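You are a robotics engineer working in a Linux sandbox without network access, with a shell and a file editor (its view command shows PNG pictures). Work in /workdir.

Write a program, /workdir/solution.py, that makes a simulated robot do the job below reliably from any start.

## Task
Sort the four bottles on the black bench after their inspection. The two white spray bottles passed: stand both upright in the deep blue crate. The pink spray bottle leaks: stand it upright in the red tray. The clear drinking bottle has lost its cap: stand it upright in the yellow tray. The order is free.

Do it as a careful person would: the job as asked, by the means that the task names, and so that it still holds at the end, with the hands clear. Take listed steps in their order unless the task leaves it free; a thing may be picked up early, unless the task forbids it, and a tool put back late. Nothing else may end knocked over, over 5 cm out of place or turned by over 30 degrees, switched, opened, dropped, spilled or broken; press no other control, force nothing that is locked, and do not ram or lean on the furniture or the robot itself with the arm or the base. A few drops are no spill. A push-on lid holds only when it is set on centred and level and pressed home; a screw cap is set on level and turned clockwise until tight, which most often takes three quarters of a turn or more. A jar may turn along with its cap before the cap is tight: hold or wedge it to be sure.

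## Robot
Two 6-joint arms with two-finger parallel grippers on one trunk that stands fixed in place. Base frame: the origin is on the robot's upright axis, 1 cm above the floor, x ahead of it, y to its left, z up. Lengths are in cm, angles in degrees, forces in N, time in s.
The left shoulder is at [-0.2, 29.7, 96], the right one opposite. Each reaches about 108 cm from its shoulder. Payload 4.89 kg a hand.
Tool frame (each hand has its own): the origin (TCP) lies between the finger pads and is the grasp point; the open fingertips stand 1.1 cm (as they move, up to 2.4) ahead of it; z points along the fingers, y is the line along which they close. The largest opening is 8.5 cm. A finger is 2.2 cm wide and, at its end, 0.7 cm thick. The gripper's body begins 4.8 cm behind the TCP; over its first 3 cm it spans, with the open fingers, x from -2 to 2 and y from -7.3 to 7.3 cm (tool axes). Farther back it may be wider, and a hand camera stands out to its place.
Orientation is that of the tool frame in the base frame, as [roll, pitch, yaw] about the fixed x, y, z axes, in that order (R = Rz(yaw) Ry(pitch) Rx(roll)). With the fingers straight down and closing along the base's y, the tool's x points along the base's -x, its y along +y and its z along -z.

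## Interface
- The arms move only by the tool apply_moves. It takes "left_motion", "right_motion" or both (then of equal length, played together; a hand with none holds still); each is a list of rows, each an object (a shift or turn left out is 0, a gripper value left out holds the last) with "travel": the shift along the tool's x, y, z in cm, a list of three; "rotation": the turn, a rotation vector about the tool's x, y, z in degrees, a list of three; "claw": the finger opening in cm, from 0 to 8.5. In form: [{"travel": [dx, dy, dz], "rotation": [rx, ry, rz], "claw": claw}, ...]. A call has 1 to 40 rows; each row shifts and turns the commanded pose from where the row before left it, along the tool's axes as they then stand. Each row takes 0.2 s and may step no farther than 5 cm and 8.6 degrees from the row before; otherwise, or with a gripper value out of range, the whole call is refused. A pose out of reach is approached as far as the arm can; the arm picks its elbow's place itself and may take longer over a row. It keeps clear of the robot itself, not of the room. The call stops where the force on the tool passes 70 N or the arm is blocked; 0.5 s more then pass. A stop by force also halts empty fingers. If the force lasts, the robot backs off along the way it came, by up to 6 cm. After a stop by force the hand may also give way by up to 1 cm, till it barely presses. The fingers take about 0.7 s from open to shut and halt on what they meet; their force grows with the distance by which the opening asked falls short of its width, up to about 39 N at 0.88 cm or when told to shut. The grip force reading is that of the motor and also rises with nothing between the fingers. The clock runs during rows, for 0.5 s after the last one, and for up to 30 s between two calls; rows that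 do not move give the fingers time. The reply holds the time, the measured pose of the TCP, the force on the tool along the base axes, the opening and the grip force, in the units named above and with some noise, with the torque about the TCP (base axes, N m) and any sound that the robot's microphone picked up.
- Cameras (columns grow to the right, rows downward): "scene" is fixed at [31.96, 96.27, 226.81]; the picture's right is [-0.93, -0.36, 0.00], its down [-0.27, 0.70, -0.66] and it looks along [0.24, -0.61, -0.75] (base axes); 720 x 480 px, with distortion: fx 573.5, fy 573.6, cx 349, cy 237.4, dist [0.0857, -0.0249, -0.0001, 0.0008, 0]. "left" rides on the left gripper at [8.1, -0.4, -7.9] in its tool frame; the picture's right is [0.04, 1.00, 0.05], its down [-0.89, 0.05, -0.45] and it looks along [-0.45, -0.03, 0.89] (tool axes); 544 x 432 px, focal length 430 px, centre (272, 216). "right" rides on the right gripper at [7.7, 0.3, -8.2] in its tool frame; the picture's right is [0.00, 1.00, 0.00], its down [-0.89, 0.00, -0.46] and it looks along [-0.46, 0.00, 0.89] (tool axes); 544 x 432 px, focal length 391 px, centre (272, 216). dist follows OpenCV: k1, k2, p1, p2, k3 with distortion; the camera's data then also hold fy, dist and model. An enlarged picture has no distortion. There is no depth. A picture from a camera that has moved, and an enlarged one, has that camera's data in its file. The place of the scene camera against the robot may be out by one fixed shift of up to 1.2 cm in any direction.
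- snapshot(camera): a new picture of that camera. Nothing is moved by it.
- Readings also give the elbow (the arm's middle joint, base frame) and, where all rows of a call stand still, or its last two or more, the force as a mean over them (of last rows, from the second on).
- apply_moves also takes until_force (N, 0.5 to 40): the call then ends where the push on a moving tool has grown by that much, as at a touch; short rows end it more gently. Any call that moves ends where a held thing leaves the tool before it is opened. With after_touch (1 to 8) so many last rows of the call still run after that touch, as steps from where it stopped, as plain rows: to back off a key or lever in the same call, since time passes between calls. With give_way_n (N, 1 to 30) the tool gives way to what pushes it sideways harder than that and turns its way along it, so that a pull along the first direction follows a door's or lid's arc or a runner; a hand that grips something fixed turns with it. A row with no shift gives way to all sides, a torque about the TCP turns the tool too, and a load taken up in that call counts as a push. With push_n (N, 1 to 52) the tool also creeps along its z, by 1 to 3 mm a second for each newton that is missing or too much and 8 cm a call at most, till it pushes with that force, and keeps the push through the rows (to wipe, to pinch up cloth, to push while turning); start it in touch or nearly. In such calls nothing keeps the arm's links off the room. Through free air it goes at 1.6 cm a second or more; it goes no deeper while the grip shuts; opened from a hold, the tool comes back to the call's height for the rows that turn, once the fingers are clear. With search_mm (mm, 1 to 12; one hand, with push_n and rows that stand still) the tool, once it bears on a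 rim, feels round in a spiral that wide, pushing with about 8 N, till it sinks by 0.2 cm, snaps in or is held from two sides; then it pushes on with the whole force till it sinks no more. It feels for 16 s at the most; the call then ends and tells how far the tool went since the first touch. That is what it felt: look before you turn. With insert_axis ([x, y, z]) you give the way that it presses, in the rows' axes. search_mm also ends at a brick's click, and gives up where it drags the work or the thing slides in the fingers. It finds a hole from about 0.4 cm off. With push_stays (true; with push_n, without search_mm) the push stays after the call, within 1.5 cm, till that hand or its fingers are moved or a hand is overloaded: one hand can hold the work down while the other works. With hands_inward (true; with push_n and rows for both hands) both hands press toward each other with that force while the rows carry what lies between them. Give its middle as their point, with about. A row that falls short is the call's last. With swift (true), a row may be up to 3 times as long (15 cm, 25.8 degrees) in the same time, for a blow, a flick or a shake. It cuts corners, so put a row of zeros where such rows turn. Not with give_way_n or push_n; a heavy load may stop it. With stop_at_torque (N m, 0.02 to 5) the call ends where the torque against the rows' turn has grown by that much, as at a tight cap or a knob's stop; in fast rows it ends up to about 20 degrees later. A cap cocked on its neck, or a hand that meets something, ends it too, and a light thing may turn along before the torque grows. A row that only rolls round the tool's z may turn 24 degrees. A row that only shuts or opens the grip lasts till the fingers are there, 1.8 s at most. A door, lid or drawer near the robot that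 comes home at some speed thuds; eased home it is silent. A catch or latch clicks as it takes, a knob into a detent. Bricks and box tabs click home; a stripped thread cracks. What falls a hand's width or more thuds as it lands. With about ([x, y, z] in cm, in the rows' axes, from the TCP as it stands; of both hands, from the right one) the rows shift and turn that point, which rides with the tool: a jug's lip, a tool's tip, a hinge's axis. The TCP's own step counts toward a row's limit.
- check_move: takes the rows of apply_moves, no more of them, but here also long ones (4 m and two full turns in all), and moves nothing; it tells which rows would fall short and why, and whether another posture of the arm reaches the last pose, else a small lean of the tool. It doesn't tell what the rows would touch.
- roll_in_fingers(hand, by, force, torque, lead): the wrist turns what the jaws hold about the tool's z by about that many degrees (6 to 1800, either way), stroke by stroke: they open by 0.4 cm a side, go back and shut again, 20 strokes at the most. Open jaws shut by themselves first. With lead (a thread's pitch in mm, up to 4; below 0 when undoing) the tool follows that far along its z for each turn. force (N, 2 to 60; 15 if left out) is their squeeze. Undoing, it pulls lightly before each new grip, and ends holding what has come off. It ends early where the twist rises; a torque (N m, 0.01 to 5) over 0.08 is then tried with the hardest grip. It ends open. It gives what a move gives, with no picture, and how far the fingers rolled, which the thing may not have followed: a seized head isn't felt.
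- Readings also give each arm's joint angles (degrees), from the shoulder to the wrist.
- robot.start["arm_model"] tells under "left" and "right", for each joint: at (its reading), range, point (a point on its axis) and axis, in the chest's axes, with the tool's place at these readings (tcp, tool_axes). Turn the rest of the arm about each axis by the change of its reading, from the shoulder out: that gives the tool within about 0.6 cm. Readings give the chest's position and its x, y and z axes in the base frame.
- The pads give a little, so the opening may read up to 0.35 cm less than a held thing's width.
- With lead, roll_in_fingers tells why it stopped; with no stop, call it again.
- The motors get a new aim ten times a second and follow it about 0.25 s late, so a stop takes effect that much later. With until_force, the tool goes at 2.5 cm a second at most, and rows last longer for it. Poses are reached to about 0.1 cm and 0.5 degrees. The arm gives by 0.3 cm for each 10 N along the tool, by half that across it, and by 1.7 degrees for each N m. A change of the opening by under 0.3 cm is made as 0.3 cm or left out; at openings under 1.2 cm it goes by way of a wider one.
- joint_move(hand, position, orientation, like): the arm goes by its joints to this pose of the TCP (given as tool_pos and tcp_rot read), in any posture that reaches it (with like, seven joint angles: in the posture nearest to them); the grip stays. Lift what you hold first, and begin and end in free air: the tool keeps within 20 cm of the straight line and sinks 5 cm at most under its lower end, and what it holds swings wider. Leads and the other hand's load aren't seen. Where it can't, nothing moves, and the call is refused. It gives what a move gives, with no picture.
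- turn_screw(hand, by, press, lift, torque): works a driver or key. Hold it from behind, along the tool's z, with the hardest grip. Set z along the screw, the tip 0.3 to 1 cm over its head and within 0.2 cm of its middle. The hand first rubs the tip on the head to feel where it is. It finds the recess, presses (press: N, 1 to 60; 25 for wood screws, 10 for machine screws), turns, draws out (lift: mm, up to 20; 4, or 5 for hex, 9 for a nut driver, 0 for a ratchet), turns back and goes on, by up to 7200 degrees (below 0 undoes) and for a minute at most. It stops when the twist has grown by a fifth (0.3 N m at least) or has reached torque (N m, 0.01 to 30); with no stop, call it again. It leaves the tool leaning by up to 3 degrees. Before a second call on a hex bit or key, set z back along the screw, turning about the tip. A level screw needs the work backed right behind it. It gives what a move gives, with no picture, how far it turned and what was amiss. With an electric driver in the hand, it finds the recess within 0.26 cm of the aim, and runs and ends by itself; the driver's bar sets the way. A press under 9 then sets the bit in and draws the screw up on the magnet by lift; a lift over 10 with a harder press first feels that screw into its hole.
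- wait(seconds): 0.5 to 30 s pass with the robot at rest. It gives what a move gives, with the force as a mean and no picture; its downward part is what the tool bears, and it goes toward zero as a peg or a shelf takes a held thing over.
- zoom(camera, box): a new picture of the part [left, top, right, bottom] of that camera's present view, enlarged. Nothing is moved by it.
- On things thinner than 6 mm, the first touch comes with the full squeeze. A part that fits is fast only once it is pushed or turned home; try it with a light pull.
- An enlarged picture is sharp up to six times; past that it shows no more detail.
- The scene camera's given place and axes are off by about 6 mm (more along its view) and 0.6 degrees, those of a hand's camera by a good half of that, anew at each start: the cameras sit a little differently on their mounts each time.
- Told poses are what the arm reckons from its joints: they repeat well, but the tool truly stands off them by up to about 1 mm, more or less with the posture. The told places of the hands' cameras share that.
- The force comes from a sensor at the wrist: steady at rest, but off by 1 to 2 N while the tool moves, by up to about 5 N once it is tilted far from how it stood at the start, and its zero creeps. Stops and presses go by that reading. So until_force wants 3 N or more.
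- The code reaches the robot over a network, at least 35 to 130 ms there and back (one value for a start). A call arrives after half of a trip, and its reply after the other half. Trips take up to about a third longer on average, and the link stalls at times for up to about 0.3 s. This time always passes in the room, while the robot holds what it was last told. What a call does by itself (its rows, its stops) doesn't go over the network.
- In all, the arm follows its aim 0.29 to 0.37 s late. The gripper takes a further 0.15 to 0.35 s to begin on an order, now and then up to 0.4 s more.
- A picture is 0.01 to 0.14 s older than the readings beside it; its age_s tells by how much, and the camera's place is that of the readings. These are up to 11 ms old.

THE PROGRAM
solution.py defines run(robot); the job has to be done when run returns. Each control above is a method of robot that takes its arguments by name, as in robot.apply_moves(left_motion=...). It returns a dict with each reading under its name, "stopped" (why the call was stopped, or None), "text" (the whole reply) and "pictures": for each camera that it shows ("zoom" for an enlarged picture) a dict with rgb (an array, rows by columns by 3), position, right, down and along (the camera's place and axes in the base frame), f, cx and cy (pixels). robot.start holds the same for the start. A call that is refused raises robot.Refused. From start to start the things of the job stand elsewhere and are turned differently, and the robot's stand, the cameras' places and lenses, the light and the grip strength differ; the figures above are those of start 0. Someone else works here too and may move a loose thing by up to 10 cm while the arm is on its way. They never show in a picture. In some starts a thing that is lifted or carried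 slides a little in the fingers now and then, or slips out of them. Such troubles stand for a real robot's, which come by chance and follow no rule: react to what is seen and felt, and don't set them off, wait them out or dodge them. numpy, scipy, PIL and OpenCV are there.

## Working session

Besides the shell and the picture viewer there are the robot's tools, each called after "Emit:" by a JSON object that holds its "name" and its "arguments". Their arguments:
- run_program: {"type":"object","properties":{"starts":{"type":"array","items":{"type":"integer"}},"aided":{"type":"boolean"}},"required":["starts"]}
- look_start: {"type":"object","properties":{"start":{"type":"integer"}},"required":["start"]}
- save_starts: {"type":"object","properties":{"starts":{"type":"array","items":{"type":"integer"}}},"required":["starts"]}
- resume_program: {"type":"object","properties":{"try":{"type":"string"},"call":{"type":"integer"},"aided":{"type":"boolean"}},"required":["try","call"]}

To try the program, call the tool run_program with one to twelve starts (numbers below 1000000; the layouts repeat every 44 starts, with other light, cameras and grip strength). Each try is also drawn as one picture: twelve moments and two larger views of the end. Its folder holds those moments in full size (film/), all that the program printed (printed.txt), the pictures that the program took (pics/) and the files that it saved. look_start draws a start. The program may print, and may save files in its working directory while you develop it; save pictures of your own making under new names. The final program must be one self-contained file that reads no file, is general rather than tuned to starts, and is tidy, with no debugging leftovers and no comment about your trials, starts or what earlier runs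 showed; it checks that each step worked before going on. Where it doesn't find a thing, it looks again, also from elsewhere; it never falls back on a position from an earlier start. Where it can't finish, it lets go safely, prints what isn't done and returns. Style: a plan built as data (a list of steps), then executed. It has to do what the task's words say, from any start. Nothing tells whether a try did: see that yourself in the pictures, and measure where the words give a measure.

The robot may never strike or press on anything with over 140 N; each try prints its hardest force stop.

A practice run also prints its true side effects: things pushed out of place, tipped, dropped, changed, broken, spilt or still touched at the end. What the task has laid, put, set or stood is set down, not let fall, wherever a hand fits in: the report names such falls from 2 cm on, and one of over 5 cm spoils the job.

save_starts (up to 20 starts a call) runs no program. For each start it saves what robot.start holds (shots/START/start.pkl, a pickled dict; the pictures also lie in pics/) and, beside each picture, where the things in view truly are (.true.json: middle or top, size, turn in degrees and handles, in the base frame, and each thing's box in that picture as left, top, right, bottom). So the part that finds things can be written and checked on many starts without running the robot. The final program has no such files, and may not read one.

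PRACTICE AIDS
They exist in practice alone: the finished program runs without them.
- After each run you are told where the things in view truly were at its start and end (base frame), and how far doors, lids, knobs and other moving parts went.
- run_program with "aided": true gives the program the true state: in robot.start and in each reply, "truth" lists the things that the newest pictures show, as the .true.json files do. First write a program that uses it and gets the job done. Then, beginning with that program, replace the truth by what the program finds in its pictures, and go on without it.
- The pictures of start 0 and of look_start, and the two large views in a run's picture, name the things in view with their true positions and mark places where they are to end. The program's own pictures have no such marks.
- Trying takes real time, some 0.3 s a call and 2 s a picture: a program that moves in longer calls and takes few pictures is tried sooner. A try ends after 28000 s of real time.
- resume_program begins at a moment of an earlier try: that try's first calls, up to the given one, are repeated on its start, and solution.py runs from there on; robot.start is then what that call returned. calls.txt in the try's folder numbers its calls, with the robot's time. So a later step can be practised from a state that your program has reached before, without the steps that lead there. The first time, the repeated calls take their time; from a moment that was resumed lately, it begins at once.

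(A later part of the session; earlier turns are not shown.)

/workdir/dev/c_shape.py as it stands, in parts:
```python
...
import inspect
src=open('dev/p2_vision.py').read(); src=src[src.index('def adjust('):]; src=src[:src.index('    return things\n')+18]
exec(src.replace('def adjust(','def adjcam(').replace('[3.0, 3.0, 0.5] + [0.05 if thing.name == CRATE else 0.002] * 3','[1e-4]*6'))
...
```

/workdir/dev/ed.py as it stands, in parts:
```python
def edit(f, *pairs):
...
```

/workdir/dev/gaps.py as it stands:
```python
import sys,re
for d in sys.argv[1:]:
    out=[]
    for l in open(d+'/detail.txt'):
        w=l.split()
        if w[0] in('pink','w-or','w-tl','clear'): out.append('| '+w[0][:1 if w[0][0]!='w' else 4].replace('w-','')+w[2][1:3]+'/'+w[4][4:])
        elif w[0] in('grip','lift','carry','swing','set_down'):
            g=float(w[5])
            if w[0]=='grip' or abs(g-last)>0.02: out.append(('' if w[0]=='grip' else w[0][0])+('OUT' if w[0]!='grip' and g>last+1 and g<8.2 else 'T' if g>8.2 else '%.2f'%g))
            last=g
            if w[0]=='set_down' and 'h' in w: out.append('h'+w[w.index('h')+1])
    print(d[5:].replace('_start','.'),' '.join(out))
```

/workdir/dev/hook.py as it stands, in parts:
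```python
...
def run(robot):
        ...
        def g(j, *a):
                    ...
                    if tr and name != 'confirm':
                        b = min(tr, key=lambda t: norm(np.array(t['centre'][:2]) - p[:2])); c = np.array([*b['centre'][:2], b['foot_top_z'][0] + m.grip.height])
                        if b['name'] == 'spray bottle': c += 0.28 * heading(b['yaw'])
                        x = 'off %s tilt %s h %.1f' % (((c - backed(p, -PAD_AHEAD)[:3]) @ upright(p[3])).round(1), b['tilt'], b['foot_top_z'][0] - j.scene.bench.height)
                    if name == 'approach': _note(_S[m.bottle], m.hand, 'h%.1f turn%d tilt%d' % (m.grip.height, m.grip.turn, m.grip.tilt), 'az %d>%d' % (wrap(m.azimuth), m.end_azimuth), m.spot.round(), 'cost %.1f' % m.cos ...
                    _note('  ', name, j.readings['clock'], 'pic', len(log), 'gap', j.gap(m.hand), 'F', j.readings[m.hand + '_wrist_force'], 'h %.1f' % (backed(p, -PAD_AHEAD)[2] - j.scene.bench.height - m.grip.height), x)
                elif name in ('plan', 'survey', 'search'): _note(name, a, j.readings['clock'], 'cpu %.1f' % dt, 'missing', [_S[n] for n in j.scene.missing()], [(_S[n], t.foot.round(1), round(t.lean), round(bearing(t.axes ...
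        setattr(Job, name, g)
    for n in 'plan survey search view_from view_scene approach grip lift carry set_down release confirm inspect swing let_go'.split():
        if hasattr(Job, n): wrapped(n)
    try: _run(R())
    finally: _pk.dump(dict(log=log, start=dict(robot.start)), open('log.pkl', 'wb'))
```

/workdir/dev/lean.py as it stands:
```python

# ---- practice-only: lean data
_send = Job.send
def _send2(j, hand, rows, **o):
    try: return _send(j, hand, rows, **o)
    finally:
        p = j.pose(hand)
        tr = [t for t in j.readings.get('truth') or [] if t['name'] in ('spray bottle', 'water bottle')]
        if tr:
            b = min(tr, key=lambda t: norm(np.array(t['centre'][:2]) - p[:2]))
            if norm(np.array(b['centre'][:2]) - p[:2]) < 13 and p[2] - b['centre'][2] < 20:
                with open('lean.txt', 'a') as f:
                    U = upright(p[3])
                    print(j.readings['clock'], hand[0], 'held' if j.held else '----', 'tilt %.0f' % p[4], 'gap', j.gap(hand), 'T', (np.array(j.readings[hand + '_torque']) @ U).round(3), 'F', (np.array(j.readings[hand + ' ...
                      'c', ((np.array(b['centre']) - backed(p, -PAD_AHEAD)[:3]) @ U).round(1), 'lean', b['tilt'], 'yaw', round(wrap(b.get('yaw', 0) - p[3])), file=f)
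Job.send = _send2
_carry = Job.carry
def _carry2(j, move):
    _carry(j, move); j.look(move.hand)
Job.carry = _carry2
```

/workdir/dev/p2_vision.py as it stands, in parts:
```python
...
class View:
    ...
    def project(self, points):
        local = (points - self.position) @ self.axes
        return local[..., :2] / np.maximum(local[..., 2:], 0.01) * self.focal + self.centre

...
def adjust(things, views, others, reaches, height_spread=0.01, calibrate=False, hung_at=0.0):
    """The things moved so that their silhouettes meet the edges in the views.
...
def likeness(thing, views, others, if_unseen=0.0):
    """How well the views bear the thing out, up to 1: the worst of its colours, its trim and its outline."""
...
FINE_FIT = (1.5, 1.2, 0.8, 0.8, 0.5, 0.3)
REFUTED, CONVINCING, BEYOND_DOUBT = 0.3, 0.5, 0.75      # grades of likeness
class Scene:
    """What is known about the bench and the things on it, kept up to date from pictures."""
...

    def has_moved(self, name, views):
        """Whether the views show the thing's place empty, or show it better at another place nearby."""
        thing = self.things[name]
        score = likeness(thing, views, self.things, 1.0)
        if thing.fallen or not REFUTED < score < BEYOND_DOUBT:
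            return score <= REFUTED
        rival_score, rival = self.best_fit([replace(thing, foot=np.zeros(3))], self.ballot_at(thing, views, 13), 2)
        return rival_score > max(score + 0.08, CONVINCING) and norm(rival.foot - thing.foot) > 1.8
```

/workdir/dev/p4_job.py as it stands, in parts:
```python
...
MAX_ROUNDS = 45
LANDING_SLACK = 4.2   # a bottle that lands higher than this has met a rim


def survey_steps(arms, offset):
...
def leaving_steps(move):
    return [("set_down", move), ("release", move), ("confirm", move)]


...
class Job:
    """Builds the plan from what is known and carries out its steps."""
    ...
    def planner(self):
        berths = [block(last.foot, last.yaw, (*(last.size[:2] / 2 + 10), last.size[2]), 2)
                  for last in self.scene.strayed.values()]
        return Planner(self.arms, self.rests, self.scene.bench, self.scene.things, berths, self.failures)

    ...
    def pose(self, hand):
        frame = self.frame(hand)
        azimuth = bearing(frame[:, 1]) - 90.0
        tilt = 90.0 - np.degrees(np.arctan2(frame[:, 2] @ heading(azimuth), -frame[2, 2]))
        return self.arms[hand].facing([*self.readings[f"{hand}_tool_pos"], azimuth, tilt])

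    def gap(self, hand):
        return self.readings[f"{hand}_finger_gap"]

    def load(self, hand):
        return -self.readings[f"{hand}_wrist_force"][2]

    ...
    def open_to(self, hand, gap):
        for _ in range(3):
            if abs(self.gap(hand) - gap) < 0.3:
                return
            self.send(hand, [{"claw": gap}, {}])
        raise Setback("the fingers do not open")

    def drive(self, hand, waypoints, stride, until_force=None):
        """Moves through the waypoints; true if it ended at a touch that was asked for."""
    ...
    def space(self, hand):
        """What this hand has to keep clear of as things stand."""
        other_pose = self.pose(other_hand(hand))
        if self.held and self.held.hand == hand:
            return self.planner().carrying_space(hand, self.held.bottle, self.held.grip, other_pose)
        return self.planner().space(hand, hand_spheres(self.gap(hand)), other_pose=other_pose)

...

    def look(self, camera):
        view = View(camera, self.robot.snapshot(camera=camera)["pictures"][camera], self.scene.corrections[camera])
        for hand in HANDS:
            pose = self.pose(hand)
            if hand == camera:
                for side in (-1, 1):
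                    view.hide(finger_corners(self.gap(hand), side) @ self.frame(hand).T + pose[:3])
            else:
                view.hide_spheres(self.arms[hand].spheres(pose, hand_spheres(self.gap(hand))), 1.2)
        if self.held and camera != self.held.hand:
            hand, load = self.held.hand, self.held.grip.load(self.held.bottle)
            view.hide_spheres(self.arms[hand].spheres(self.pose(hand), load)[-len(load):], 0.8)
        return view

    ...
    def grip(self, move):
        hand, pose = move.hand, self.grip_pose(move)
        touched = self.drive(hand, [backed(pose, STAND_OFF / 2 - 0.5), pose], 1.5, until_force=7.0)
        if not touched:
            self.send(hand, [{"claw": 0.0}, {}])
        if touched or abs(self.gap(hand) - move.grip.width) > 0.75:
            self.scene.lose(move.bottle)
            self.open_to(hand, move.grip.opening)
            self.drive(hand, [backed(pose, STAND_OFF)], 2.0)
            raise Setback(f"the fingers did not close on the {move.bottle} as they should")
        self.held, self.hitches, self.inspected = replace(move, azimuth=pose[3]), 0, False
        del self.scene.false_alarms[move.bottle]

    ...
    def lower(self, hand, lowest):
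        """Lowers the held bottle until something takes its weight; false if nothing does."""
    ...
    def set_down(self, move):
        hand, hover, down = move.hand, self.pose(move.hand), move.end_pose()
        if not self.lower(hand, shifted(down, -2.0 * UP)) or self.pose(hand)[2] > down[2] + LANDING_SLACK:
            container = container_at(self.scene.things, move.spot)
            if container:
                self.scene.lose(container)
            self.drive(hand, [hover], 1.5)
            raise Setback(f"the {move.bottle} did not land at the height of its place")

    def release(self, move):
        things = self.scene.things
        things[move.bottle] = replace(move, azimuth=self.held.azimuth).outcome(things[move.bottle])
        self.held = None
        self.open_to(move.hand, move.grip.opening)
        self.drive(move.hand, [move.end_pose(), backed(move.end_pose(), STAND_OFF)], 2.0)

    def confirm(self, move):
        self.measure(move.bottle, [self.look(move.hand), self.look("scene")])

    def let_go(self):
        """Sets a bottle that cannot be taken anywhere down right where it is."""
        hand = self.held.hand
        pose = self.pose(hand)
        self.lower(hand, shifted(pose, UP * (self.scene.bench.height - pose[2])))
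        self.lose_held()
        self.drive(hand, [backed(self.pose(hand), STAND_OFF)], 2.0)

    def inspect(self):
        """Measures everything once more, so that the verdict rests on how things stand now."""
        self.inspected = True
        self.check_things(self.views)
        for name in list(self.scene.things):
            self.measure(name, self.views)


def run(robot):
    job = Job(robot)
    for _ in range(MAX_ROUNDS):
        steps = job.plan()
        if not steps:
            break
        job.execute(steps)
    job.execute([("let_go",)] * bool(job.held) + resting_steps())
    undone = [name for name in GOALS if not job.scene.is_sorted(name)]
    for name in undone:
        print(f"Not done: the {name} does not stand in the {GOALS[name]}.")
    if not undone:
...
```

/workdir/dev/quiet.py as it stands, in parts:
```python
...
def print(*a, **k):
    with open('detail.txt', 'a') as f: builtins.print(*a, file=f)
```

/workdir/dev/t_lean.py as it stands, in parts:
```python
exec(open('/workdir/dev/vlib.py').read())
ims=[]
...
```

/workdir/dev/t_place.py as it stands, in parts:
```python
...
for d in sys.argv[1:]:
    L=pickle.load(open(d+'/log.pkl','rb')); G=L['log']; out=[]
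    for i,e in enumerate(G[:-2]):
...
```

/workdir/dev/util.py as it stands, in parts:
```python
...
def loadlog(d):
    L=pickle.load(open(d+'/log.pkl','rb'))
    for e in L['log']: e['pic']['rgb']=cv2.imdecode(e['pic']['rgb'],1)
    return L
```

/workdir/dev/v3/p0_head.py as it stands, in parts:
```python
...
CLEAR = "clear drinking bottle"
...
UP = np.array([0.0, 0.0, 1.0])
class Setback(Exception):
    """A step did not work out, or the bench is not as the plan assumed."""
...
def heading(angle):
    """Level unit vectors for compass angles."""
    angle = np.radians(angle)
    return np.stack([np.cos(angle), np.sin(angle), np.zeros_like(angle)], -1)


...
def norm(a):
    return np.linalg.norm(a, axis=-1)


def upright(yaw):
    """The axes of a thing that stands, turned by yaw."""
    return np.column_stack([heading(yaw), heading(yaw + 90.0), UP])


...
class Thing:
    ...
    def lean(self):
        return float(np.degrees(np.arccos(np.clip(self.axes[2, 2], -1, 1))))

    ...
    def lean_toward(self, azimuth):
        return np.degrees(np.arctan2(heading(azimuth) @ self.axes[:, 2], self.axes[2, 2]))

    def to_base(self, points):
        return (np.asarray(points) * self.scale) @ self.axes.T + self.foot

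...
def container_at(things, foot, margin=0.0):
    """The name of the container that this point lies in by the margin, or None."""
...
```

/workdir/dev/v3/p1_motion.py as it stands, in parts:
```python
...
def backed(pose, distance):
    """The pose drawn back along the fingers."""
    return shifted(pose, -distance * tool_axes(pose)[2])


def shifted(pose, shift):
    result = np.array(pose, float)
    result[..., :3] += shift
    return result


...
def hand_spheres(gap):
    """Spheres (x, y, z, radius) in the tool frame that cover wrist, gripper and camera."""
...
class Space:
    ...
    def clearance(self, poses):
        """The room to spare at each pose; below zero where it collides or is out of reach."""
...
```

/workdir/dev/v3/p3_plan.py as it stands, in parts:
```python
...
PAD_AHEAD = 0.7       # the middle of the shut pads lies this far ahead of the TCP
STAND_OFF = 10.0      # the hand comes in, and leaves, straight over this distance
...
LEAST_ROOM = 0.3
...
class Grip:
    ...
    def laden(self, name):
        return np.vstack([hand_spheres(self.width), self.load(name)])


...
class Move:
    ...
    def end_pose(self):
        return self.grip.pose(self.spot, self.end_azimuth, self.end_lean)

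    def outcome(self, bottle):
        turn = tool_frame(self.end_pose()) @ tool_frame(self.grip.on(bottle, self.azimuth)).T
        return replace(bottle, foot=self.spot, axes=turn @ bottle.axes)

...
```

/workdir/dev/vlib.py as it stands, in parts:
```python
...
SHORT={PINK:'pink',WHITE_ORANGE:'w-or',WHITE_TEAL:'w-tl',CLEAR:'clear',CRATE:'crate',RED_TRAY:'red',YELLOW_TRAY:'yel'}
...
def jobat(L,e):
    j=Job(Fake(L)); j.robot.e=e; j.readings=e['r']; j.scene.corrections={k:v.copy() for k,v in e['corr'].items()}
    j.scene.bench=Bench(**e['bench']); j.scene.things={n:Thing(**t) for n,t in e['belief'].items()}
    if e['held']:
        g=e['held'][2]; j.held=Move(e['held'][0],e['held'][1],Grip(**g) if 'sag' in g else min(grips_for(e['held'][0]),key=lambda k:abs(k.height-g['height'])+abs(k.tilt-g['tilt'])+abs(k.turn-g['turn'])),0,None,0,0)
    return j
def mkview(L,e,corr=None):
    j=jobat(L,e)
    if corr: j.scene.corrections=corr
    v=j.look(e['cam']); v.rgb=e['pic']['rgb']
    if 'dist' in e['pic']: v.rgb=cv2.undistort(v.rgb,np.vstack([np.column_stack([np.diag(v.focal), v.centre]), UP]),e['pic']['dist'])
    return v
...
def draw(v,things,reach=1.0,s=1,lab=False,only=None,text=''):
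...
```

View /workdir/dev/v.png

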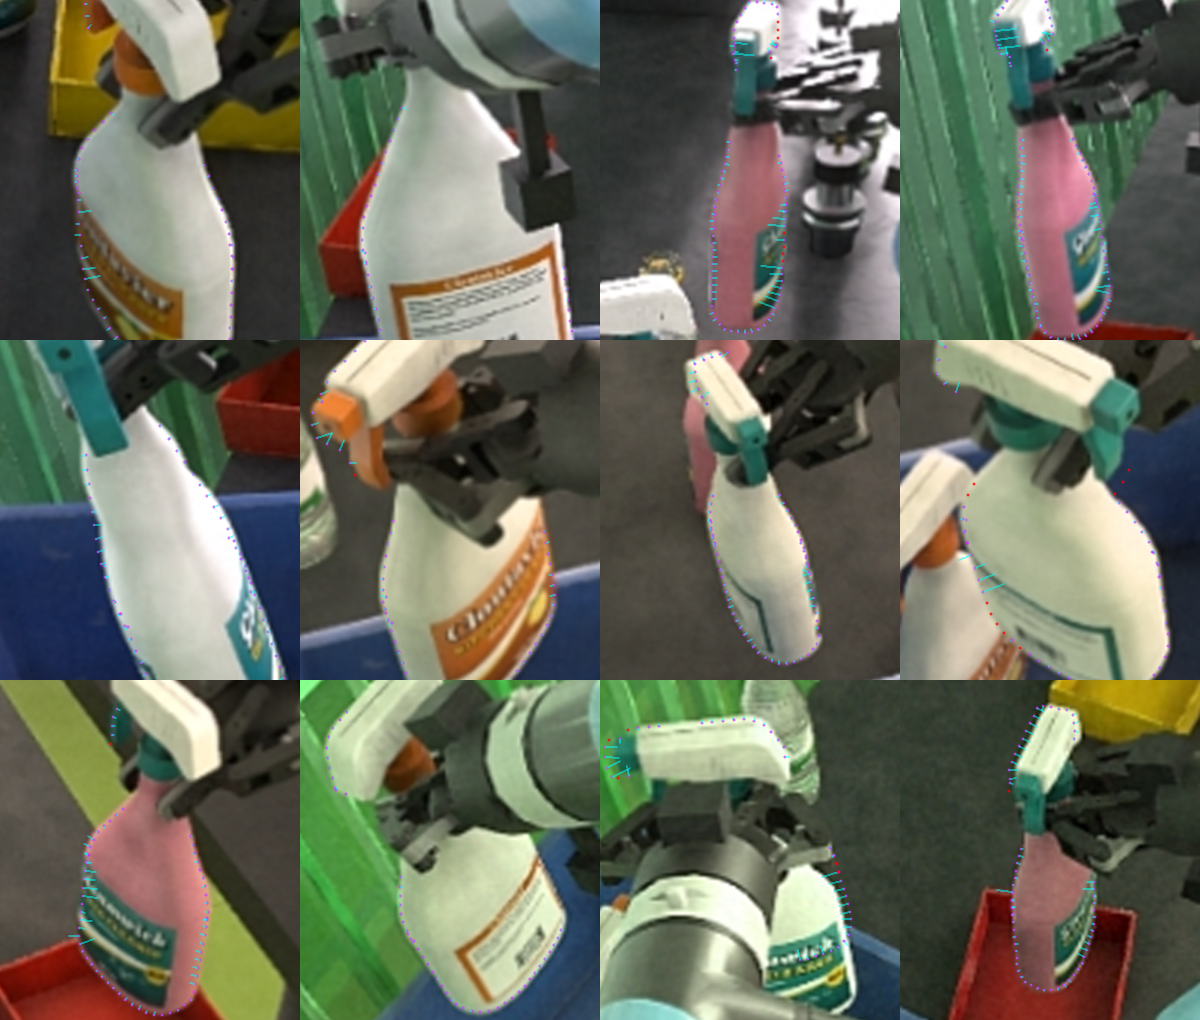

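```bash
cd /workdir; cat > dev/x3.py <<'EOF'
exec(open('/workdir/dev/vlib.py').read())
for d in sys.argv[1:]:
    L=pickle.load(open(d+'/log.pkl','rb')); out=[]
    for i,e in enumerate(L['log']):
        if e['held'] and e['cam']=='scene' and e['held'][2]['turn'] and e['tag']=='carry':
            j=jobat(L,e); h=j.held.hand; p=j.pose(h); g=j.held.grip; n=j.held.bottle
            pad=backed(p,-PAD_AHEAD)[:3]; c=container_at(j.scene.things,pad); foot=np.array([*pad[:2],j.scene.bench.height+0.4*bool(c)])
            sp=j.planner().space(h,g.laden(n),n,bench_top=False); r=[]
            for s in (0,1.5,3):
                k=0
                while k<12 and j.planner().space(h,replace(g,tilt=g.tilt-k-1).laden(n),n,bench_top=False).clearance(replace(g,tilt=g.tilt-k-1).pose(foot+s*heading(p[3]),p[3]))>0.2: k+=1
                r.append(k)
            if r[0]<12: out.append('%s%d:%s'%((c or 'bench')[:3],g.tilt,'/'.join(map(str,r))))
    print(d[5:],*out)
EOF
python3 dev/x3.py runs/022* runs/023*
```

```text
022_start22 ben30:8/8/9 red23:6/6/5 blu30:3/5/0
022_start65
022_start68 blu37:2/2/2 blu30:2/0/0
022_start89 blu30:3/2/0 blu30:6/0/0
022_start90 blu30:11/9/0
022_start91 blu30:0/0/0
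022_start92 blu30:10/10/0 blu30:9/9/0
022_start93 blu30:3/4/0 blu30:6/2/0 red37:8/8/9
022_start94 blu37:5/5/4 blu37:11/12/0
022_start95 blu30:4/4/0 red30:9/7/0 blu23:6/7/0
022_start96 blu30:9/9/0 blu30:10/11/0
022_start97 blu37:8/8/8 blu23:2/1/0
023_start100 blu23:4/2/0 blu30:9/2/0
023_start102 red30:8/8/8
023_start103 blu37:8/6/5 red23:3/2/0 blu30:8/0/0
023_start104 blu30:5/4/3 red23:11/11/12
023_start105 blu30:4/3/0
023_start91 blu30:0/0/0
023_start98 blu37:8/5/0 blu30:10/0/0 red30:6/6/7
023_start99 blu23:3/2/0 blu30:2/1/0
```

```bash
cd /workdir; python3 - <<'EOF'
exec(open('/workdir/dev/ed.py').read())
edit('p2_vision.py','''    def has_moved(self, name, views):''','''    def hanging(self, guess, height, views):
        """How a bottle hangs that is held at this height, or the guess if the views do not tell."""
        fit = adjust([guess], views, self.things, FINE_FIT, hung_at=height)[0]
        from_afar = [view for view in views if view.camera == "scene"]
        return fit if likeness(fit, from_afar, self.things, REFUTED) > CONVINCING else guess

    def has_moved(self, name, views):''')
edit('p4_job.py',
'''LANDING_SLACK = 4.2   # a bottle that lands higher than this has met a rim
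''','''LANDING_SLACK = 4.2   # a bottle that lands higher than this has met a rim
HARMLESS_LEAN = 2.5   # a bottle that is let go with no more lean than this hardly rocks
''',
'''    return [("set_down", move), ("release", move), ("confirm", move)]''',
'''    may_swivel = move.bottle != CLEAR and not move.end_lean
    return [("set_down", move)] + [("straighten", move)] * may_swivel + [("release", move), ("confirm", move)]''',
'''    def look(self, camera):''','''    def look(self, camera, at_load=False):''',
'''        if self.held and camera != self.held.hand:
''','''        if self.held and not at_load:
''',
('''            self.drive(hand, [hover], 1.5)
''','''    def confirm('''),'''            self.drive(hand, [hover], 1.5)
            raise Setback(f"the {move.bottle} did not land at the height of its place")
        things = self.scene.things
        things[move.bottle] = replace(move, azimuth=self.held.azimuth).outcome(things[move.bottle])
        self.held = replace(move, azimuth=move.end_azimuth)

    def straighten(self, move):
        """Tilts the hand, as far as there is room, until a bottle that has swivelled in the fingers is upright."""
        hand, things = move.hand, self.scene.things
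        standing = things[move.bottle]
        for tries_left in (2, 1, 0):
            pose = self.pose(hand)
            pads = backed(pose, -PAD_AHEAD)
            views = [self.look(camera, at_load=True) for camera in (hand, "scene")]
            bottle = self.scene.hanging(standing, pads[2] - move.spot[2], views)
            things[move.bottle] = replace(standing, foot=np.array([*bottle.foot[:2], move.spot[2]]))
            turns = np.linspace(0.0, bottle.lean_toward(pose[3]), 9)
            poses = backed(pads - np.outer(turns, (0, 0, 0, 0, 1)), PAD_AHEAD)
            room = self.planner().space(hand, hand_spheres(move.grip.opening), move.bottle).clearance(poses)
            reached = np.argmin(np.r_[room >= min(room[0], LEAST_ROOM), False]) - 1
            if abs(turns[reached]) < HARMLESS_LEAN or not tries_left:
                return
            self.drive(hand, [shifted(pose, UP), shifted(poses[reached], UP)], 1.5)
            self.lower(hand, shifted(poses[reached], -2.0 * UP))

    def back_off(self, hand, start, end):
        """Draws the open hand off a bottle; should a finger catch on it, tries again lower down."""
        for drop in (0.0, 0.6, 1.2):
            self.drive(hand, [shifted(start, -drop * UP)], 1.0)
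            self.readings = self.robot.wait(seconds=1.0)
            if not self.drive(hand, [shifted(end, -drop * UP)], 2.0, until_force=4.0):
                return
        raise Setback("the hand does not come free")

    def release(self, move):
        self.held = None
        self.open_to(move.hand, move.grip.opening)
        start = shifted(move.end_pose(), self.scene.things[move.bottle].foot - move.spot)
        if self.planner().space(move.hand, hand_spheres(move.grip.opening), move.bottle).clearance(start) < 0.0:
            start = move.end_pose()
        self.back_off(move.hand, start, backed(move.end_pose(), STAND_OFF))

''',
'''            self.drive(hand, [backed(pose, STAND_OFF)], 2.0)
            raise Setback(f"the fingers''','''            self.back_off(hand, self.pose(hand), backed(pose, STAND_OFF))
            raise Setback(f"the fingers''',
'''        self.drive(hand, [backed(self.pose(hand), STAND_OFF)], 2.0)
''','''        self.back_off(hand, self.pose(hand), backed(self.pose(hand), STAND_OFF))
''')
edit('hook.py','set_down release','set_down straighten release')
open('/workdir/dev/lean.py','w').write(open('/workdir/dev/lean.py').read().split('_carry =')[0] if 0 else '''

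# ---- practice-only: lean data
_send = Job.send
def _send2(j, hand, rows, **o):
    try: return _send(j, hand, rows, **o)
    finally:
        p = j.pose(hand)
        tr = [t for t in j.readings.get('truth') or [] if t['name'] in ('spray bottle', 'water bottle')]
        if o and j.readings['stopped'] and not j.held: print('GUARD', j.readings['clock'], file=open('lean.txt', 'a'))
        if tr:
            b = min(tr, key=lambda t: norm(np.array(t['centre'][:2]) - p[:2]))
            if norm(np.array(b['centre'][:2]) - p[:2]) < 13 and p[2] - b['centre'][2] < 20 and b['tilt'] > 1:
                with open('lean.txt', 'a') as f:
                    print(j.readings['clock'], 'held' if j.held else '----', 'tilt %.0f' % p[4], 'gap', j.gap(hand), 'lean', b['tilt'], file=f)
Job.send = _send2
_hang = Scene.hanging
def _hang2(s, guess, height, views):
    r = _hang(s, guess, height, views)
    print('  fit', 'none' if r is guess else '%.1f' % r.lean, 'h %.1f' % height, file=open('lean.txt', 'a'))
    return r
Scene.hanging = _hang2
''')
EOF
dev/build.sh lean hook
```

```text
1813 solution.py
```

Emit:
{"name": "run_program", "arguments": {"starts": [89,97,105,65,68,91,98,99], "aided": true}}

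```text
start 89: the program ran to its end; ended at 390 s after 189 calls; force stops 0; side effects: none; picture: runs/025_start89/film.png
truly, at the start (base frame, cm): spray bottle middle [64.5, -7.2, 112.2], turned 49.0 degrees; parts tray middle [48.2, 24.4, 101.5], turned -87.0 degrees; spray bottle middle [43.8, -18.0, 112.2], turned -157.0 degrees; grey tote middle [82.4, 43.7, 108.1], turned 174.0 degrees; spray bottle middle [73.7, -30.2, 112.2], turned -58.0 degrees; water bottle middle [97.4, 5.8, 109.4], turned 168.0 degrees; parts tray middle [89.8, -26.4, 101.5], turned 82.0 degrees; second spray bottle trigger middle [47.2, -16.6, 121.2], turned to -0.0 degrees (shut 0.0, open 20.0); spray bottle trigger middle [62.1, -10.0, 121.2], turned to -0.0 degrees (shut 0.0, open 20.0); third spray bottle trigger middle [71.8, -27.1, 121.2], turned to -0.0 degrees (shut 0.0, open 20.0)
truly, at the end (base frame, cm): spray bottle middle [48.1, 24.4, 112.6], turned 101.0 degrees; parts tray middle [48.2, 24.4, 101.5], turned -87.0 degrees; spray bottle middle [86.6, 38.4, 112.6], turned -139.0 degrees; grey tote middle [82.4, 43.7, 108.1], turned 174.0 degrees; spray bottle middle [82.8, 49.4, 112.6], turned -56.0 degrees; water bottle middle [90.0, -24.7, 109.8], turned 154.0 degrees; parts tray middle [89.8, -26.4, 101.5], turned 82.0 degrees; tool holder middle [44.6, -58.1, 106.8], turned -114.0 degrees; spray bottle trigger middle [48.8, 20.8, 121.6], turned to -0.0 degrees (shut 0.0, open 20.0)
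truly, parts that move: second spray bottle trigger turns from 0 (shut) to 20 (open) degrees: -0 at the start, -0 to -0 on the way, -0 at the end; spray bottle trigger turns from 0 (shut) to 20 (open) degrees: -0 at the start, -0 to -0 on the way, -0 at the end; third spray bottle trigger turns from 0 (shut) to 20 (open) degrees: -0 at the start, -0 to -0 on the way, -0 at the end
Setback in step 'carry': the clear drinking bottle slipped out of the fingers
All four bottles stand where they belong.

start 97: the program ran to its end; ended at 306 s after 139 calls; force stops 0; side effects: spray cleaner tipped; picture: runs/025_start97/film.png
truly, at the start (base frame, cm): spray bottle middle [47.0, -26.7, 111.7], turned 137.0 degrees; parts tray middle [64.5, 5.6, 101.0], turned 104.0 degrees; spray bottle middle [80.3, 8.3, 111.7], turned 125.0 degrees; grey tote middle [76.9, 35.7, 107.4], turned -4.0 degrees; spray bottle middle [53.3, -19.4, 111.7], turned -161.0 degrees; water bottle middle [97.1, -2.3, 108.9], turned -113.0 degrees; parts tray middle [72.3, -40.3, 101.0], turned 90.0 degrees; spray bottle trigger middle [49.7, -29.2, 120.7], turned to -0.0 degrees (shut 0.0, open 20.0); third spray bottle trigger middle [56.7, -18.2, 120.7], turned to -0.0 degrees (shut 0.0, open 20.0)
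truly, at the end (base frame, cm): spray bottle middle [62.3, 5.9, 112.1], turned -86.0 degrees; parts tray middle [64.5, 5.6, 101.0], turned 104.0 degrees; spray bottle middle [94.0, 9.4, 101.0], turned 109.0 degrees; grey tote middle [76.9, 36.3, 107.4], turned -3.0 degrees; spray bottle middle [76.3, 28.2, 112.1], turned -154.0 degrees; water bottle middle [72.0, -40.3, 109.3], turned -117.0 degrees; parts tray middle [72.3, -40.3, 101.0], turned 90.0 degrees
truly, parts that move: spray bottle trigger turns from 0 (shut) to 20 (open) degrees: -0 at the start, -0 to -0 on the way, -0 at the end; third spray bottle trigger turns from 0 (shut) to 20 (open) degrees: -0 at the start, -0 to -0 on the way, -0 at the end; second spray bottle trigger turns from 0 (shut) to 20 (open) degrees: -0 at the start, -0 to -0 on the way, -0 at the end
Setback in step 'carry': the white spray bottle with the orange collar slipped out of the fingers
Not done: the white spray bottle with the orange collar does not stand in the blue crate.

start 105: the program ran to its end; ended at 420 s after 196 calls; force stops 0; side effects: none; picture: runs/025_start105/film.png
truly, at the start (base frame, cm): spray bottle middle [54.8, -13.4, 112.5], turned -109.0 degrees; parts tray middle [95.8, -22.7, 101.7], turned -100.0 degrees; spray bottle middle [68.8, -46.1, 112.5], turned 94.0 degrees; grey tote middle [91.0, 27.6, 107.6], turned -176.0 degrees; spray bottle middle [69.7, 3.0, 112.5], turned -159.0 degrees; water bottle middle [67.6, -9.6, 109.6], turned 96.0 degrees; parts tray middle [53.1, 8.0, 101.7], turned -6.0 degrees; spray bottle trigger middle [56.0, -9.9, 121.5], turned to -0.0 degrees (shut 0.0, open 20.0); third spray bottle trigger middle [73.1, 4.3, 121.5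], turned to -0.0 degrees (shut 0.0, open 20.0)
truly, at the end (base frame, cm): spray bottle middle [95.5, -22.4, 112.9], turned -91.0 degrees; parts tray middle [95.8, -22.7, 101.7], turned -100.0 degrees; spray bottle middle [83.3, 20.3, 112.9], turned 37.0 degrees; grey tote middle [91.0, 27.6, 107.6], turned -176.0 degrees; spray bottle middle [90.4, 35.5, 112.9], turned -63.0 degrees; water bottle middle [55.1, 7.6, 110.0], turned 119.0 degrees; parts tray middle [53.1, 8.0, 101.7], turned -6.0 degrees; tool holder middle [47.9, -57.3, 106.8], turned -89.0 degrees; tool holder middle [44.6, -66.9, 107.0], turned -124.0 degrees
truly, parts that move: spray bottle trigger turns from 0 (shut) to 20 (open) degrees: -0 at the start, -0 to -0 on the way, -0 at the end; third spray bottle trigger turns from 0 (shut) to 20 (open) degrees: -0 at the start, -0 to -0 on the way, -0 at the end; second spray bottle trigger turns from 0 (shut) to 20 (open) degrees: -0 at the start, -0 to -0 on the way, -0 at the end
Setback in step 'lift': the clear drinking bottle slipped out of the fingers
All four bottles stand where they belong.

start 65: the program ran to its end; ended at 585 s after 272 calls; force stops 0; side effects: none; picture: runs/025_start65/film.png
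truly, at the start (base frame, cm): spray bottle middle [60.3, -16.2, 111.0], turned -166.0 degrees; parts tray middle [54.9, 2.0, 100.2], turned -6.0 degrees; spray bottle middle [62.2, -45.6, 111.0], turned 101.0 degrees; grey tote middle [53.1, 37.1, 106.2], turned 83.0 degrees; spray bottle middle [73.1, 1.3, 111.0], turned 13.0 degrees; water bottle middle [75.0, -25.1, 108.1], turned -25.0 degrees; parts tray middle [85.1, -61.3, 100.2], turned -52.0 degrees; spray bottle trigger middle [63.9, -15.4, 120.0], turned to -0.0 degrees (shut 0.0, open 20.0); second spray bottle trigger middle [62.9, -49.2, 120.0], turned to -0.0 degrees (shut 0.0, open 20.0); tool holder middle [48.9, -52.9, 105.1], turned -67.0 degrees; third spray bottle trigger middle [69.6, 0.5, 120.0], turned to -0.0 degrees (shut 0.0, open 20.0); tool holder middle [49.5, -62.6, 105.3], turned -139.0 degrees
truly, at the end (base frame, cm): spray bottle middle [54.9, 1.5, 111.4], turned 171.0 degrees; parts tray middle [54.9, 2.0, 100.2], turned -6.0 degrees; spray bottle middle [59.7, 42.6, 111.4], turned 57.0 degrees; grey tote middle [53.1, 37.1, 106.2], turned 83.0 degrees; spray bottle middle [52.3, 30.5, 111.4], turned 15.0 degrees; water bottle middle [83.9, -60.0, 108.5], turned -53.0 degrees; parts tray middle [85.1, -61.3, 100.2], turned -52.0 degrees; second spray bottle trigger middle [57.7, 39.5, 120.4], turned to -0.0 degrees (shut 0.0, open 20.0); third spray bottle trigger middle [48.8, 29.6, 120.4], turned to -0.0 degrees (shut 0.0, open 20.0)
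truly, parts that move: spray bottle trigger turns from 0 (shut) to 20 (open) degrees: -0 at the start, -0 to -0 on the way, -0 at the end; second spray bottle trigger turns from 0 (shut) to 20 (open) degrees: -0 at the start, -0 to -0 on the way, -0 at the end; third spray bottle trigger turns from 0 (shut) to 20 (open) degrees: -0 at the start, -0 to -0 on the way, -0 at the end
Setback in step 'carry': the white spray bottle with the orange collar slipped out of the fingers
Setback in step 'swing': the white spray bottle with the orange collar slipped out of the fingers
Setback in step 'approach': the blue crate did not stay in place
All four bottles stand where they belong.

start 68: the program ran to its end; ended at 405 s after 184 calls; force stops 0; side effects: none; picture: runs/025_start68/film.png
truly, at the start (base frame, cm): spray bottle middle [69.0, -29.4, 111.7], turned 171.0 degrees; parts tray middle [93.7, -43.8, 101.0], turned -80.0 degrees; spray bottle middle [69.0, -41.3, 111.7], turned -130.0 degrees; grey tote middle [81.2, 10.4, 107.8], turned -2.0 degrees; spray bottle middle [59.6, -60.0, 111.7], turned 6.0 degrees; water bottle middle [99.1, -19.6, 108.9], turned 134.0 degrees; parts tray middle [49.2, -9.7, 101.0], turned -87.0 degrees; third spray bottle trigger middle [56.0, -60.4, 120.7], turned to -0.0 degrees (shut 0.0, open 20.0); spray bottle trigger middle [72.7, -29.9, 120.7], turned to -0.0 degrees (shut 0.0, open 20.0)
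truly, at the end (base frame, cm): spray bottle middle [93.5, -44.3, 112.1], turned 90.0 degrees; parts tray middle [93.7, -43.8, 101.0], turned -80.0 degrees; spray bottle middle [79.9, 4.2, 112.1], turned -119.0 degrees; grey tote middle [81.2, 10.4, 107.8], turned -2.0 degrees; spray bottle middle [86.7, 16.7, 112.1], turned -107.0 degrees; water bottle middle [49.4, -11.9, 109.3], turned 149.0 degrees; parts tray middle [49.2, -9.7, 101.0], turned -87.0 degrees
truly, parts that move: third spray bottle trigger turns from 0 (shut) to 20 (open) degrees: -0 at the start, -0 to -0 on the way, -0 at the end; spray bottle trigger turns from 0 (shut) to 20 (open) degrees: -0 at the start, -0 to -0 on the way, -0 at the end; second spray bottle trigger turns from 0 (shut) to 20 (open) degrees: -0 at the start, -0 to -0 on the way, -0 at the end
All four bottles stand where they belong.

start 91: the program ran to its end; ended at 413 s after 191 calls; force stops 0; side effects: none; picture: runs/025_start91/film.png
truly, at the start (base frame, cm): spray bottle middle [74.8, -8.5, 111.6], turned 9.0 degrees; parts tray middle [63.8, 12.6, 100.8], turned 154.0 degrees; spray bottle middle [44.0, -11.1, 111.6], turned -78.0 degrees; grey tote middle [88.4, 34.2, 106.6], turned 169.0 degrees; spray bottle middle [47.1, -22.7, 111.6], turned -41.0 degrees; water bottle middle [92.2, -2.4, 108.7], turned 144.0 degrees; parts tray middle [81.5, -42.0, 100.8], turned 69.0 degrees; third spray bottle trigger middle [44.3, -20.3, 120.6], turned to -0.0 degrees (shut 0.0, open 20.0); second spray bottle trigger middle [43.2, -7.5, 120.6], turned to -0.0 degrees (shut 0.0, open 20.0); spray bottle trigger middle [71.2, -9.1, 120.6], turned to -0.0 degrees (shut 0.0, open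 20.0)
truly, at the end (base frame, cm): spray bottle middle [63.4, 12.8, 112.0], turned -28.0 degrees; parts tray middle [63.8, 12.6, 100.8], turned 154.0 degrees; spray bottle middle [93.9, 26.5, 111.9], turned -117.0 degrees; grey tote middle [88.4, 34.2, 106.6], turned 169.0 degrees; spray bottle middle [87.9, 33.8, 111.9], turned 49.0 degrees; water bottle middle [81.8, -42.3, 109.1], turned 114.0 degrees; parts tray middle [81.5, -42.0, 100.8], turned 69.0 degrees
truly, parts that move: third spray bottle trigger turns from 0 (shut) to 20 (open) degrees: -0 at the start, -0 to -0 on the way, -0 at the end; second spray bottle trigger turns from 0 (shut) to 20 (open) degrees: -0 at the start, -0 to -0 on the way, -0 at the end; spray bottle trigger turns from 0 (shut) to 20 (open) degrees: -0 at the start, -0 to -0 on the way, -0 at the end
Setback in step 'approach': the white spray bottle with the teal collar is not where it should be
Setback in step 'approach': the white spray bottle with the teal collar did not stay in place
All four bottles stand where they belong.

start 98: the program ran to its end; ended at 303 s after 137 calls; force stops 0; side effects: none; picture: runs/025_start98/film.png
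truly, at the start (base frame, cm): spray bottle middle [62.7, -38.7, 111.5], turned -138.0 degrees; parts tray middle [70.6, -13.0, 100.7], turned 128.0 degrees; spray bottle middle [69.4, 10.6, 111.5], turned -163.0 degrees; grey tote middle [88.6, 58.2, 107.3], turned 152.0 degrees; spray bottle middle [50.1, -16.9, 111.5], turned 17.0 degrees; water bottle middle [95.5, 2.2, 108.6], turned 112.0 degrees; parts tray middle [49.3, 44.5, 100.7], turned 166.0 degrees; third spray bottle trigger middle [46.6, -17.9, 120.5], turned to -0.0 degrees (shut 0.0, open 20.0); second spray bottle trigger middle [72.9, 11.7, 120.5], turned to -0.0 degrees (shut 0.0, open 20.0); spray bottle trigger middle [65.4, -36.2, 120.5], turned to -0.0 degrees (shut 0.0, open 20.0); tool holder middle [46.0, -29.5, 105.6], turned -114.0 degrees
truly, at the end (base frame, cm): spray bottle middle [70.0, -13.1, 111.9], turned -38.0 degrees; parts tray middle [70.6, -13.0, 100.7], turned 128.0 degrees; spray bottle middle [85.3, 67.3, 111.9], turned -44.0 degrees; grey tote middle [88.6, 58.2, 107.3], turned 152.0 degrees; spray bottle middle [75.5, 56.7, 111.9], turned 154.0 degrees; water bottle middle [51.4, 44.2, 109.0], turned 112.0 degrees; parts tray middle [49.3, 44.5, 100.7], turned 166.0 degrees; tool holder middle [46.1, -59.7, 106.2], turned -69.0 degrees
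truly, parts that move: third spray bottle trigger turns from 0 (shut) to 20 (open) degrees: -0 at the start, -0 to -0 on the way, -0 at the end; second spray bottle trigger turns from 0 (shut) to 20 (open) degrees: -0 at the start, -0 to -0 on the way, -0 at the end; spray bottle trigger turns from 0 (shut) to 20 (open) degrees: -0 at the start, -0 to -0 on the way, -0 at the end
All four bottles stand where they belong.

start 99: the program ran to its end; ended at 467 s after 218 calls; force stops 0; side effects: none; picture: runs/025_start99/film.png
truly, at the start (base frame, cm): spray bottle middle [46.3, -19.5, 111.2], turned 168.0 degrees; parts tray middle [52.5, -1.7, 100.5], turned -81.0 degrees; spray bottle middle [78.3, -20.0, 111.2], turned 100.0 degrees; grey tote middle [85.4, 37.5, 106.1], turned -8.0 degrees; spray bottle middle [51.6, -38.7, 111.2], turned -64.0 degrees; water bottle middle [89.0, 5.8, 108.4], turned 80.0 degrees; parts tray middle [80.4, -40.5, 100.5], turned 145.0 degrees; spray bottle trigger middle [49.9, -20.2, 120.2], turned to -0.0 degrees (shut 0.0, open 20.0); third spray bottle trigger middle [50.0, -35.4, 120.2], turned to -0.0 degrees (shut 0.0, open 20.0)
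truly, at the end (base frame, cm): spray bottle middle [49.8, -1.4, 111.6], turned 113.0 degrees; parts tray middle [52.5, -1.7, 100.5], turned -81.0 degrees; spray bottle middle [85.9, 43.1, 111.6], turned 133.0 degrees; grey tote middle [85.4, 37.5, 106.1], turned -8.0 degrees; spray bottle middle [90.1, 30.5, 111.6], turned 24.0 degrees; water bottle middle [81.6, -41.9, 108.8], turned 34.0 degrees; parts tray middle [80.4, -40.5, 100.5], turned 145.0 degrees
truly, parts that move: spray bottle trigger turns from 0 (shut) to 20 (open) degrees: -0 at the start, -0 to -0 on the way, -0 at the end; third spray bottle trigger turns from 0 (shut) to 20 (open) degrees: -0 at the start, -0 to -0 on the way, -0 at the end; second spray bottle trigger turns from 0 (shut) to 20 (open) degrees: -0 at the start, -0 to -0 on the way, -0 at the end
Setback in step 'approach': the pink spray bottle is not where it should be
All four bottles stand where they belong.
```

```bash
cd /workdir; python3 dev/gaps.py runs/025*; for d in runs/025*; do echo -n "${d#runs/025_}: "; sed -E 's/^([0-9]+)\.[0-9] held tilt ([-0-9]+) gap [0-9.]+ lean /H\2:/; s/^[0-9.]+ ---- tilt [-0-9]+ gap [0-9.]+ lean /o/; s/  fit ([^ ]*) h .*/[\1]/' $d/lean.txt | tr '\n' ' '; echo; done
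```

```text
025.105 | or19/37 3.37 l3.11 h0.3 | or19/30 3.08 c3.04 h0.8 | p19/16 3.08 h-0.0 | p19/16 3.08 h0.3 | tl19/30 3.08 h0.5 | c19/55 3.04 lOUT | c19/45 3.01 l2.52 h3.3
025.65 | c19/55 2.89 l2.75 c2.72 h1.0 | tl19/30 3.08 h0.3 | or19/37 3.12 cOUT | or19/-10 3.00 h-15.7 | or19/10 3.08 sOUT | or19/170 3.04 h0.1 | or19/30 3.08 l3.29 h1.9 | or19/30 3.08 s3.04 h0.6 | p19/23 | p19/23 3.00 h0.4
025.68 | tl19/37 3.15 h0.0 | tl19/37 3.19 c3.09 h0.5 | or25/78 2.39 h0.1 | or19/30 3.09 l3.32 h2.4 | p19/23 3.04 h0.4 | c19/45 2.75 l2.73 h0.6
025.89 | or19/30 3.16 c3.04 h0.5 | tl19/37 3.13 c3.08 h0.2 | tl19/30 3.08 l3.04 h0.4 | p19/23 3.08 l3.25 h2.4 | c19/20 2.64 cOUT | c19/45 2.75 l2.64 h0.8
025.91 | or19/23 3.08 h-0.1 | or19/30 3.08 h0.6 | tl19/30 | tl19/30 | tl19/37 3.12 h0.6 | p19/23 3.08 h0.3 | c19/45 2.84 l2.72 h0.7
025.97 | or19/37 3.35 l3.13 cOUT | tl19/23 3.08 h0.6 | p19/23 3.05 l3.24 c3.21 h3.0 | c19/36 2.73 h0.8
025.98 | or19/37 3.16 h0.6 | tl19/30 3.12 c3.08 s3.04 h0.9 | p19/30 3.04 h0.5 | c19/36 2.72 h0.6
025.99 | tl25/58 2.40 h0.0 | tl19/23 3.08 l3.04 s3.00 h0.8 | p19/23 | p19/30 3.08 h0.6 | or19/16 3.08 h-0.0 | or19/30 3.08 c3.04 h0.7 | c19/45 2.76 l2.71 h0.7
start105: [0.7] H30:2 H30:4 [none] [1.7] [0.2] [0.2] 
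start65: [0.2] o88 o88 o88 o88 H80:90 H80:91 H80:91 o91 o91 o91 o91 o91 o91 o91 o91 o91 o91 o91 o91 o91 H134:28 H170:4 H170:4 [3.9] [1.0] H30:4 H30:4 H30:5 H30:5 H30:4 [5.6] [1.7] o2 H30:4 H30:4 H30:4 [3.3] [0.4] [2.3] 
start68: [none] H37:5 H37:4 H37:4 [4.0] H35:2 H34:2 [1.2] [0.3] H30:4 H30:3 H30:3 [2.9] o4 [none] 
start89: H30:3 H30:3 H30:4 [2.3] H37:3 H37:4 [2.4] H30:2 H30:2 H30:3 [3.3] [0.3] H23:2 H23:2 H23:2 [2.8] [0.1] o2 
start91: [0.6] [0.7] H37:4 H37:4 [3.9] [0.7] [1.4] 
start97: [none] H23:3 H23:3 H23:3 H23:4 H23:4 [none] o4 o4 
start98: [1.1] H30:4 [none] [1.6] 
start99: [none] H23:4 [4.4] [1.1] [7.8] H35:5 H34:5 [6.9] H38:9 H38:9 [6.5] o6 o6 GUARD 286.2 o4 o4 GUARD 290.8 o2 [0.5] H30:3 H30:3 [4.2] [1.6] 
```

```bash
cd /workdir; cat > dev/x4.py <<'EOF'
exec(open('/workdir/dev/vlib.py').read())
ims=[]
for d in sys.argv[1:]:
    L=loadlog(d); G=L['log']
    for i,e in enumerate(G):
        if e['tag']=='straighten' and e['cam']!='scene':
            j=jobat(L,e); p=j.pose(e['cam']); g=j.held.grip; n=j.held.bottle
            b=min([t for t in G[i+1]['truth']+e['truth'] if 'bottle'==t['name'][-6:]],key=lambda t:norm(np.array(t['centre'][:2])-p[:2]))
            pad=backed(p,-PAD_AHEAD); th=j.scene.things[n]; th=replace(th,foot=np.array([*pad[:2],th.foot[2]])); h=pad[2]-th.foot[2]
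            v,v2=mkview(L,dict(e,held=None)),mkview(L,dict(G[i+1],held=None)); O=j.scene.things
            f=adjust([th],[v,v2],O,FINE_FIT,hung_at=h)[0]; f1=adjust([th],[v],O,FINE_FIT,hung_at=h)[0]; f2=adjust([th],[v2],O,FINE_FIT,hung_at=h)[0]
            lk=likeness(f,[v2],O,REFUTED); ll=likeness.last
            bad=lk<0.5 or abs(f.lean_toward(p[3])-b['tilt'])>2
            print(d[-3:],i,SHORT[n],'t%.0f h%.1f true %s'%(p[4],h,b['tilt']),'| both %.1f hand %.1f scene %.1f'%tuple(k.lean_toward(p[3]) for k in (f,f1,f2)),ll if bad else '')
            if bad:
                c=(v2.project(f.to_base([0,0,13]))*2).astype(int); ims.append(np.vstack([cv2.getRectSubPix(draw(v2,{**O,n:f},0.5,s=2,only=n),(272,300),tuple(map(float,c))),cv2.resize(draw(v,{n:f},0.5,text=d[-3:]+' %d'%i),(272,216),interpolation=cv2.INTER_AREA)]))
ims=ims[:12]
while len(ims)%6: ims.append(ims[0]*0)
cv2.imwrite('dev/v.png',np.vstack([np.hstack(ims[k:k+6]) for k in range(0,len(ims),6)]))
EOF
python3 dev/x4.py runs/025*
```

```text
105 26 w-or t37 h19.4 true 0 | both 0.8 hand 0.2 scene 0.9 
105 34 w-or t30 h19.5 true 4 | both 3.0 hand 1.8 scene 3.1 [(-0.06, 22), (1.25, 4), (0.65, 70)]
105 42 pink t16 h19.1 true 0 | both 0.4 hand -0.0 scene 0.4 
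105 50 pink t16 h19.0 true 0 | both 0.0 hand -0.1 scene 0.1 
105 58 w-tl t30 h19.2 true 0 | both 0.2 hand 0.5 scene 0.2 
t65 32 w-tl t30 h19.0 true 0 | both 0.3 hand 0.3 scene -0.2 
t65 58 w-or t170 h19.2 true 4 | both 3.8 hand 3.8 scene 3.7 
t65 60 w-or t166 h19.1 true 1 | both -0.0 hand 0.4 scene -0.2 
t65 68 w-or t30 h21.0 true 4 | both 5.2 hand 0.9 scene 6.4 
t65 70 w-or t24 h20.9 true 1 | both 0.7 hand -1.1 scene 2.0 
t65 78 w-or t30 h19.3 true 4 | both 3.4 hand 3.3 scene 1.5 
t65 80 w-or t27 h19.2 true 1 | both 0.0 hand 0.4 scene -0.4 
t65 95 pink t23 h19.1 true 1 | both 2.1 hand 1.3 scene -0.7 
t68 26 w-tl t37 h19.1 true 0 | both 0.2 hand 0.7 scene 1.0 [(-0.4, 6), (1.17, 3), (0.65, 32)]
t68 34 w-tl t37 h19.2 true 5 | both 4.0 hand 4.0 scene 3.9 
t68 36 w-tl t34 h19.1 true 2 | both 1.2 hand 1.3 scene 1.3 
t68 44 w-or t78 h25.1 true 0 | both -0.2 hand -0.1 scene -0.1 
t68 52 w-or t30 h21.1 true 3 | both 1.1 hand 0.1 scene 1.5 
t68 60 pink t23 h19.1 true 1 | both -2.8 hand -2.8 scene -1.9 [(0.75, 39), (0.88, 4), (0.45, 86)]
t89 26 w-or t30 h19.2 true 4 | both 2.3 hand 3.3 scene 2.0 
t89 34 w-tl t37 h19.3 true 4 | both 2.6 hand 3.1 scene 2.7 
t89 42 w-tl t30 h19.1 true 3 | both 2.7 hand 2.7 scene 2.4 
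t89 44 w-tl t27 h19.1 true 1 | both -0.3 hand 0.1 scene -0.5 
t89 52 pink t23 h21.1 true 2 | both 2.9 hand 1.0 scene 5.1 
t89 54 pink t20 h21.1 true 1 | both 0.1 hand 0.4 scene 2.4 
t91 26 w-or t23 h19.0 true 1 | both 0.0 hand 0.1 scene -0.0 
t91 34 w-or t30 h19.3 true 1 | both 0.7 hand 0.3 scene -0.3 
t91 54 w-tl t37 h19.3 true 4 | both 3.9 hand 3.9 scene 3.9 
t91 56 w-tl t33 h19.2 true 0 | both -0.0 hand 0.6 scene -0.1 
t91 64 pink t23 h19.0 true 0 | both 1.3 hand 1.4 scene 0.4 
t97 33 w-tl t23 h19.3 true 0 | both -0.8 hand -0.9 scene -0.6 [(-0.03, 13), (1.3, 5), (0.77, 58)]
t97 41 pink t23 h21.7 true 4 | both 3.5 hand 0.9 scene 3.0 [(0.54, 36), (0.67, 3), (0.42, 79)]
t98 26 w-or t37 h19.3 true 1 | both -0.1 hand 0.8 scene -0.2 
t98 34 w-tl t30 h19.6 true 4 | both 3.0 hand -0.0 scene 3.0 [(-0.09, 23), (1.0, 2), (0.73, 57)]
t98 42 pink t30 h19.2 true 1 | both 1.5 hand 1.1 scene 2.5 
t99 26 w-tl t58 h25.0 true 0 | both 1.4 hand 1.4 scene -0.0 [(-0.4, 6), (1.0, 2), (0.3, 16)]
t99 34 w-tl t23 h19.5 true 4 | both 3.9 hand 4.1 scene 4.2 
t99 36 w-tl t19 h19.5 true 0 | both -0.5 hand 0.1 scene 0.2 
t99 50 pink t30 h19.3 true 1 | both -5.8 hand -10.2 scene -0.3 [(0.63, 38), (0.67, 3), (0.59, 87)]
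t99 52 pink t34 h19.5 true 5 | both -3.3 hand -7.1 scene 2.7 [(0.55, 40), (1.0, 2), (0.57, 77)]
t99 54 pink t38 h19.4 true 9 | both -0.1 hand -4.2 scene 6.1 [(0.53, 39), (1.0, 2), (0.62, 70)]
t99 62 w-or t16 h19.1 true 0 | both 0.3 hand 0.5 scene 0.8 
t99 70 w-or t30 h19.4 true 3 | both 3.7 hand 3.2 scene 2.9 
t99 72 w-or t27 h19.4 true 1 | both 1.1 hand 0.7 scene 1.4 
```

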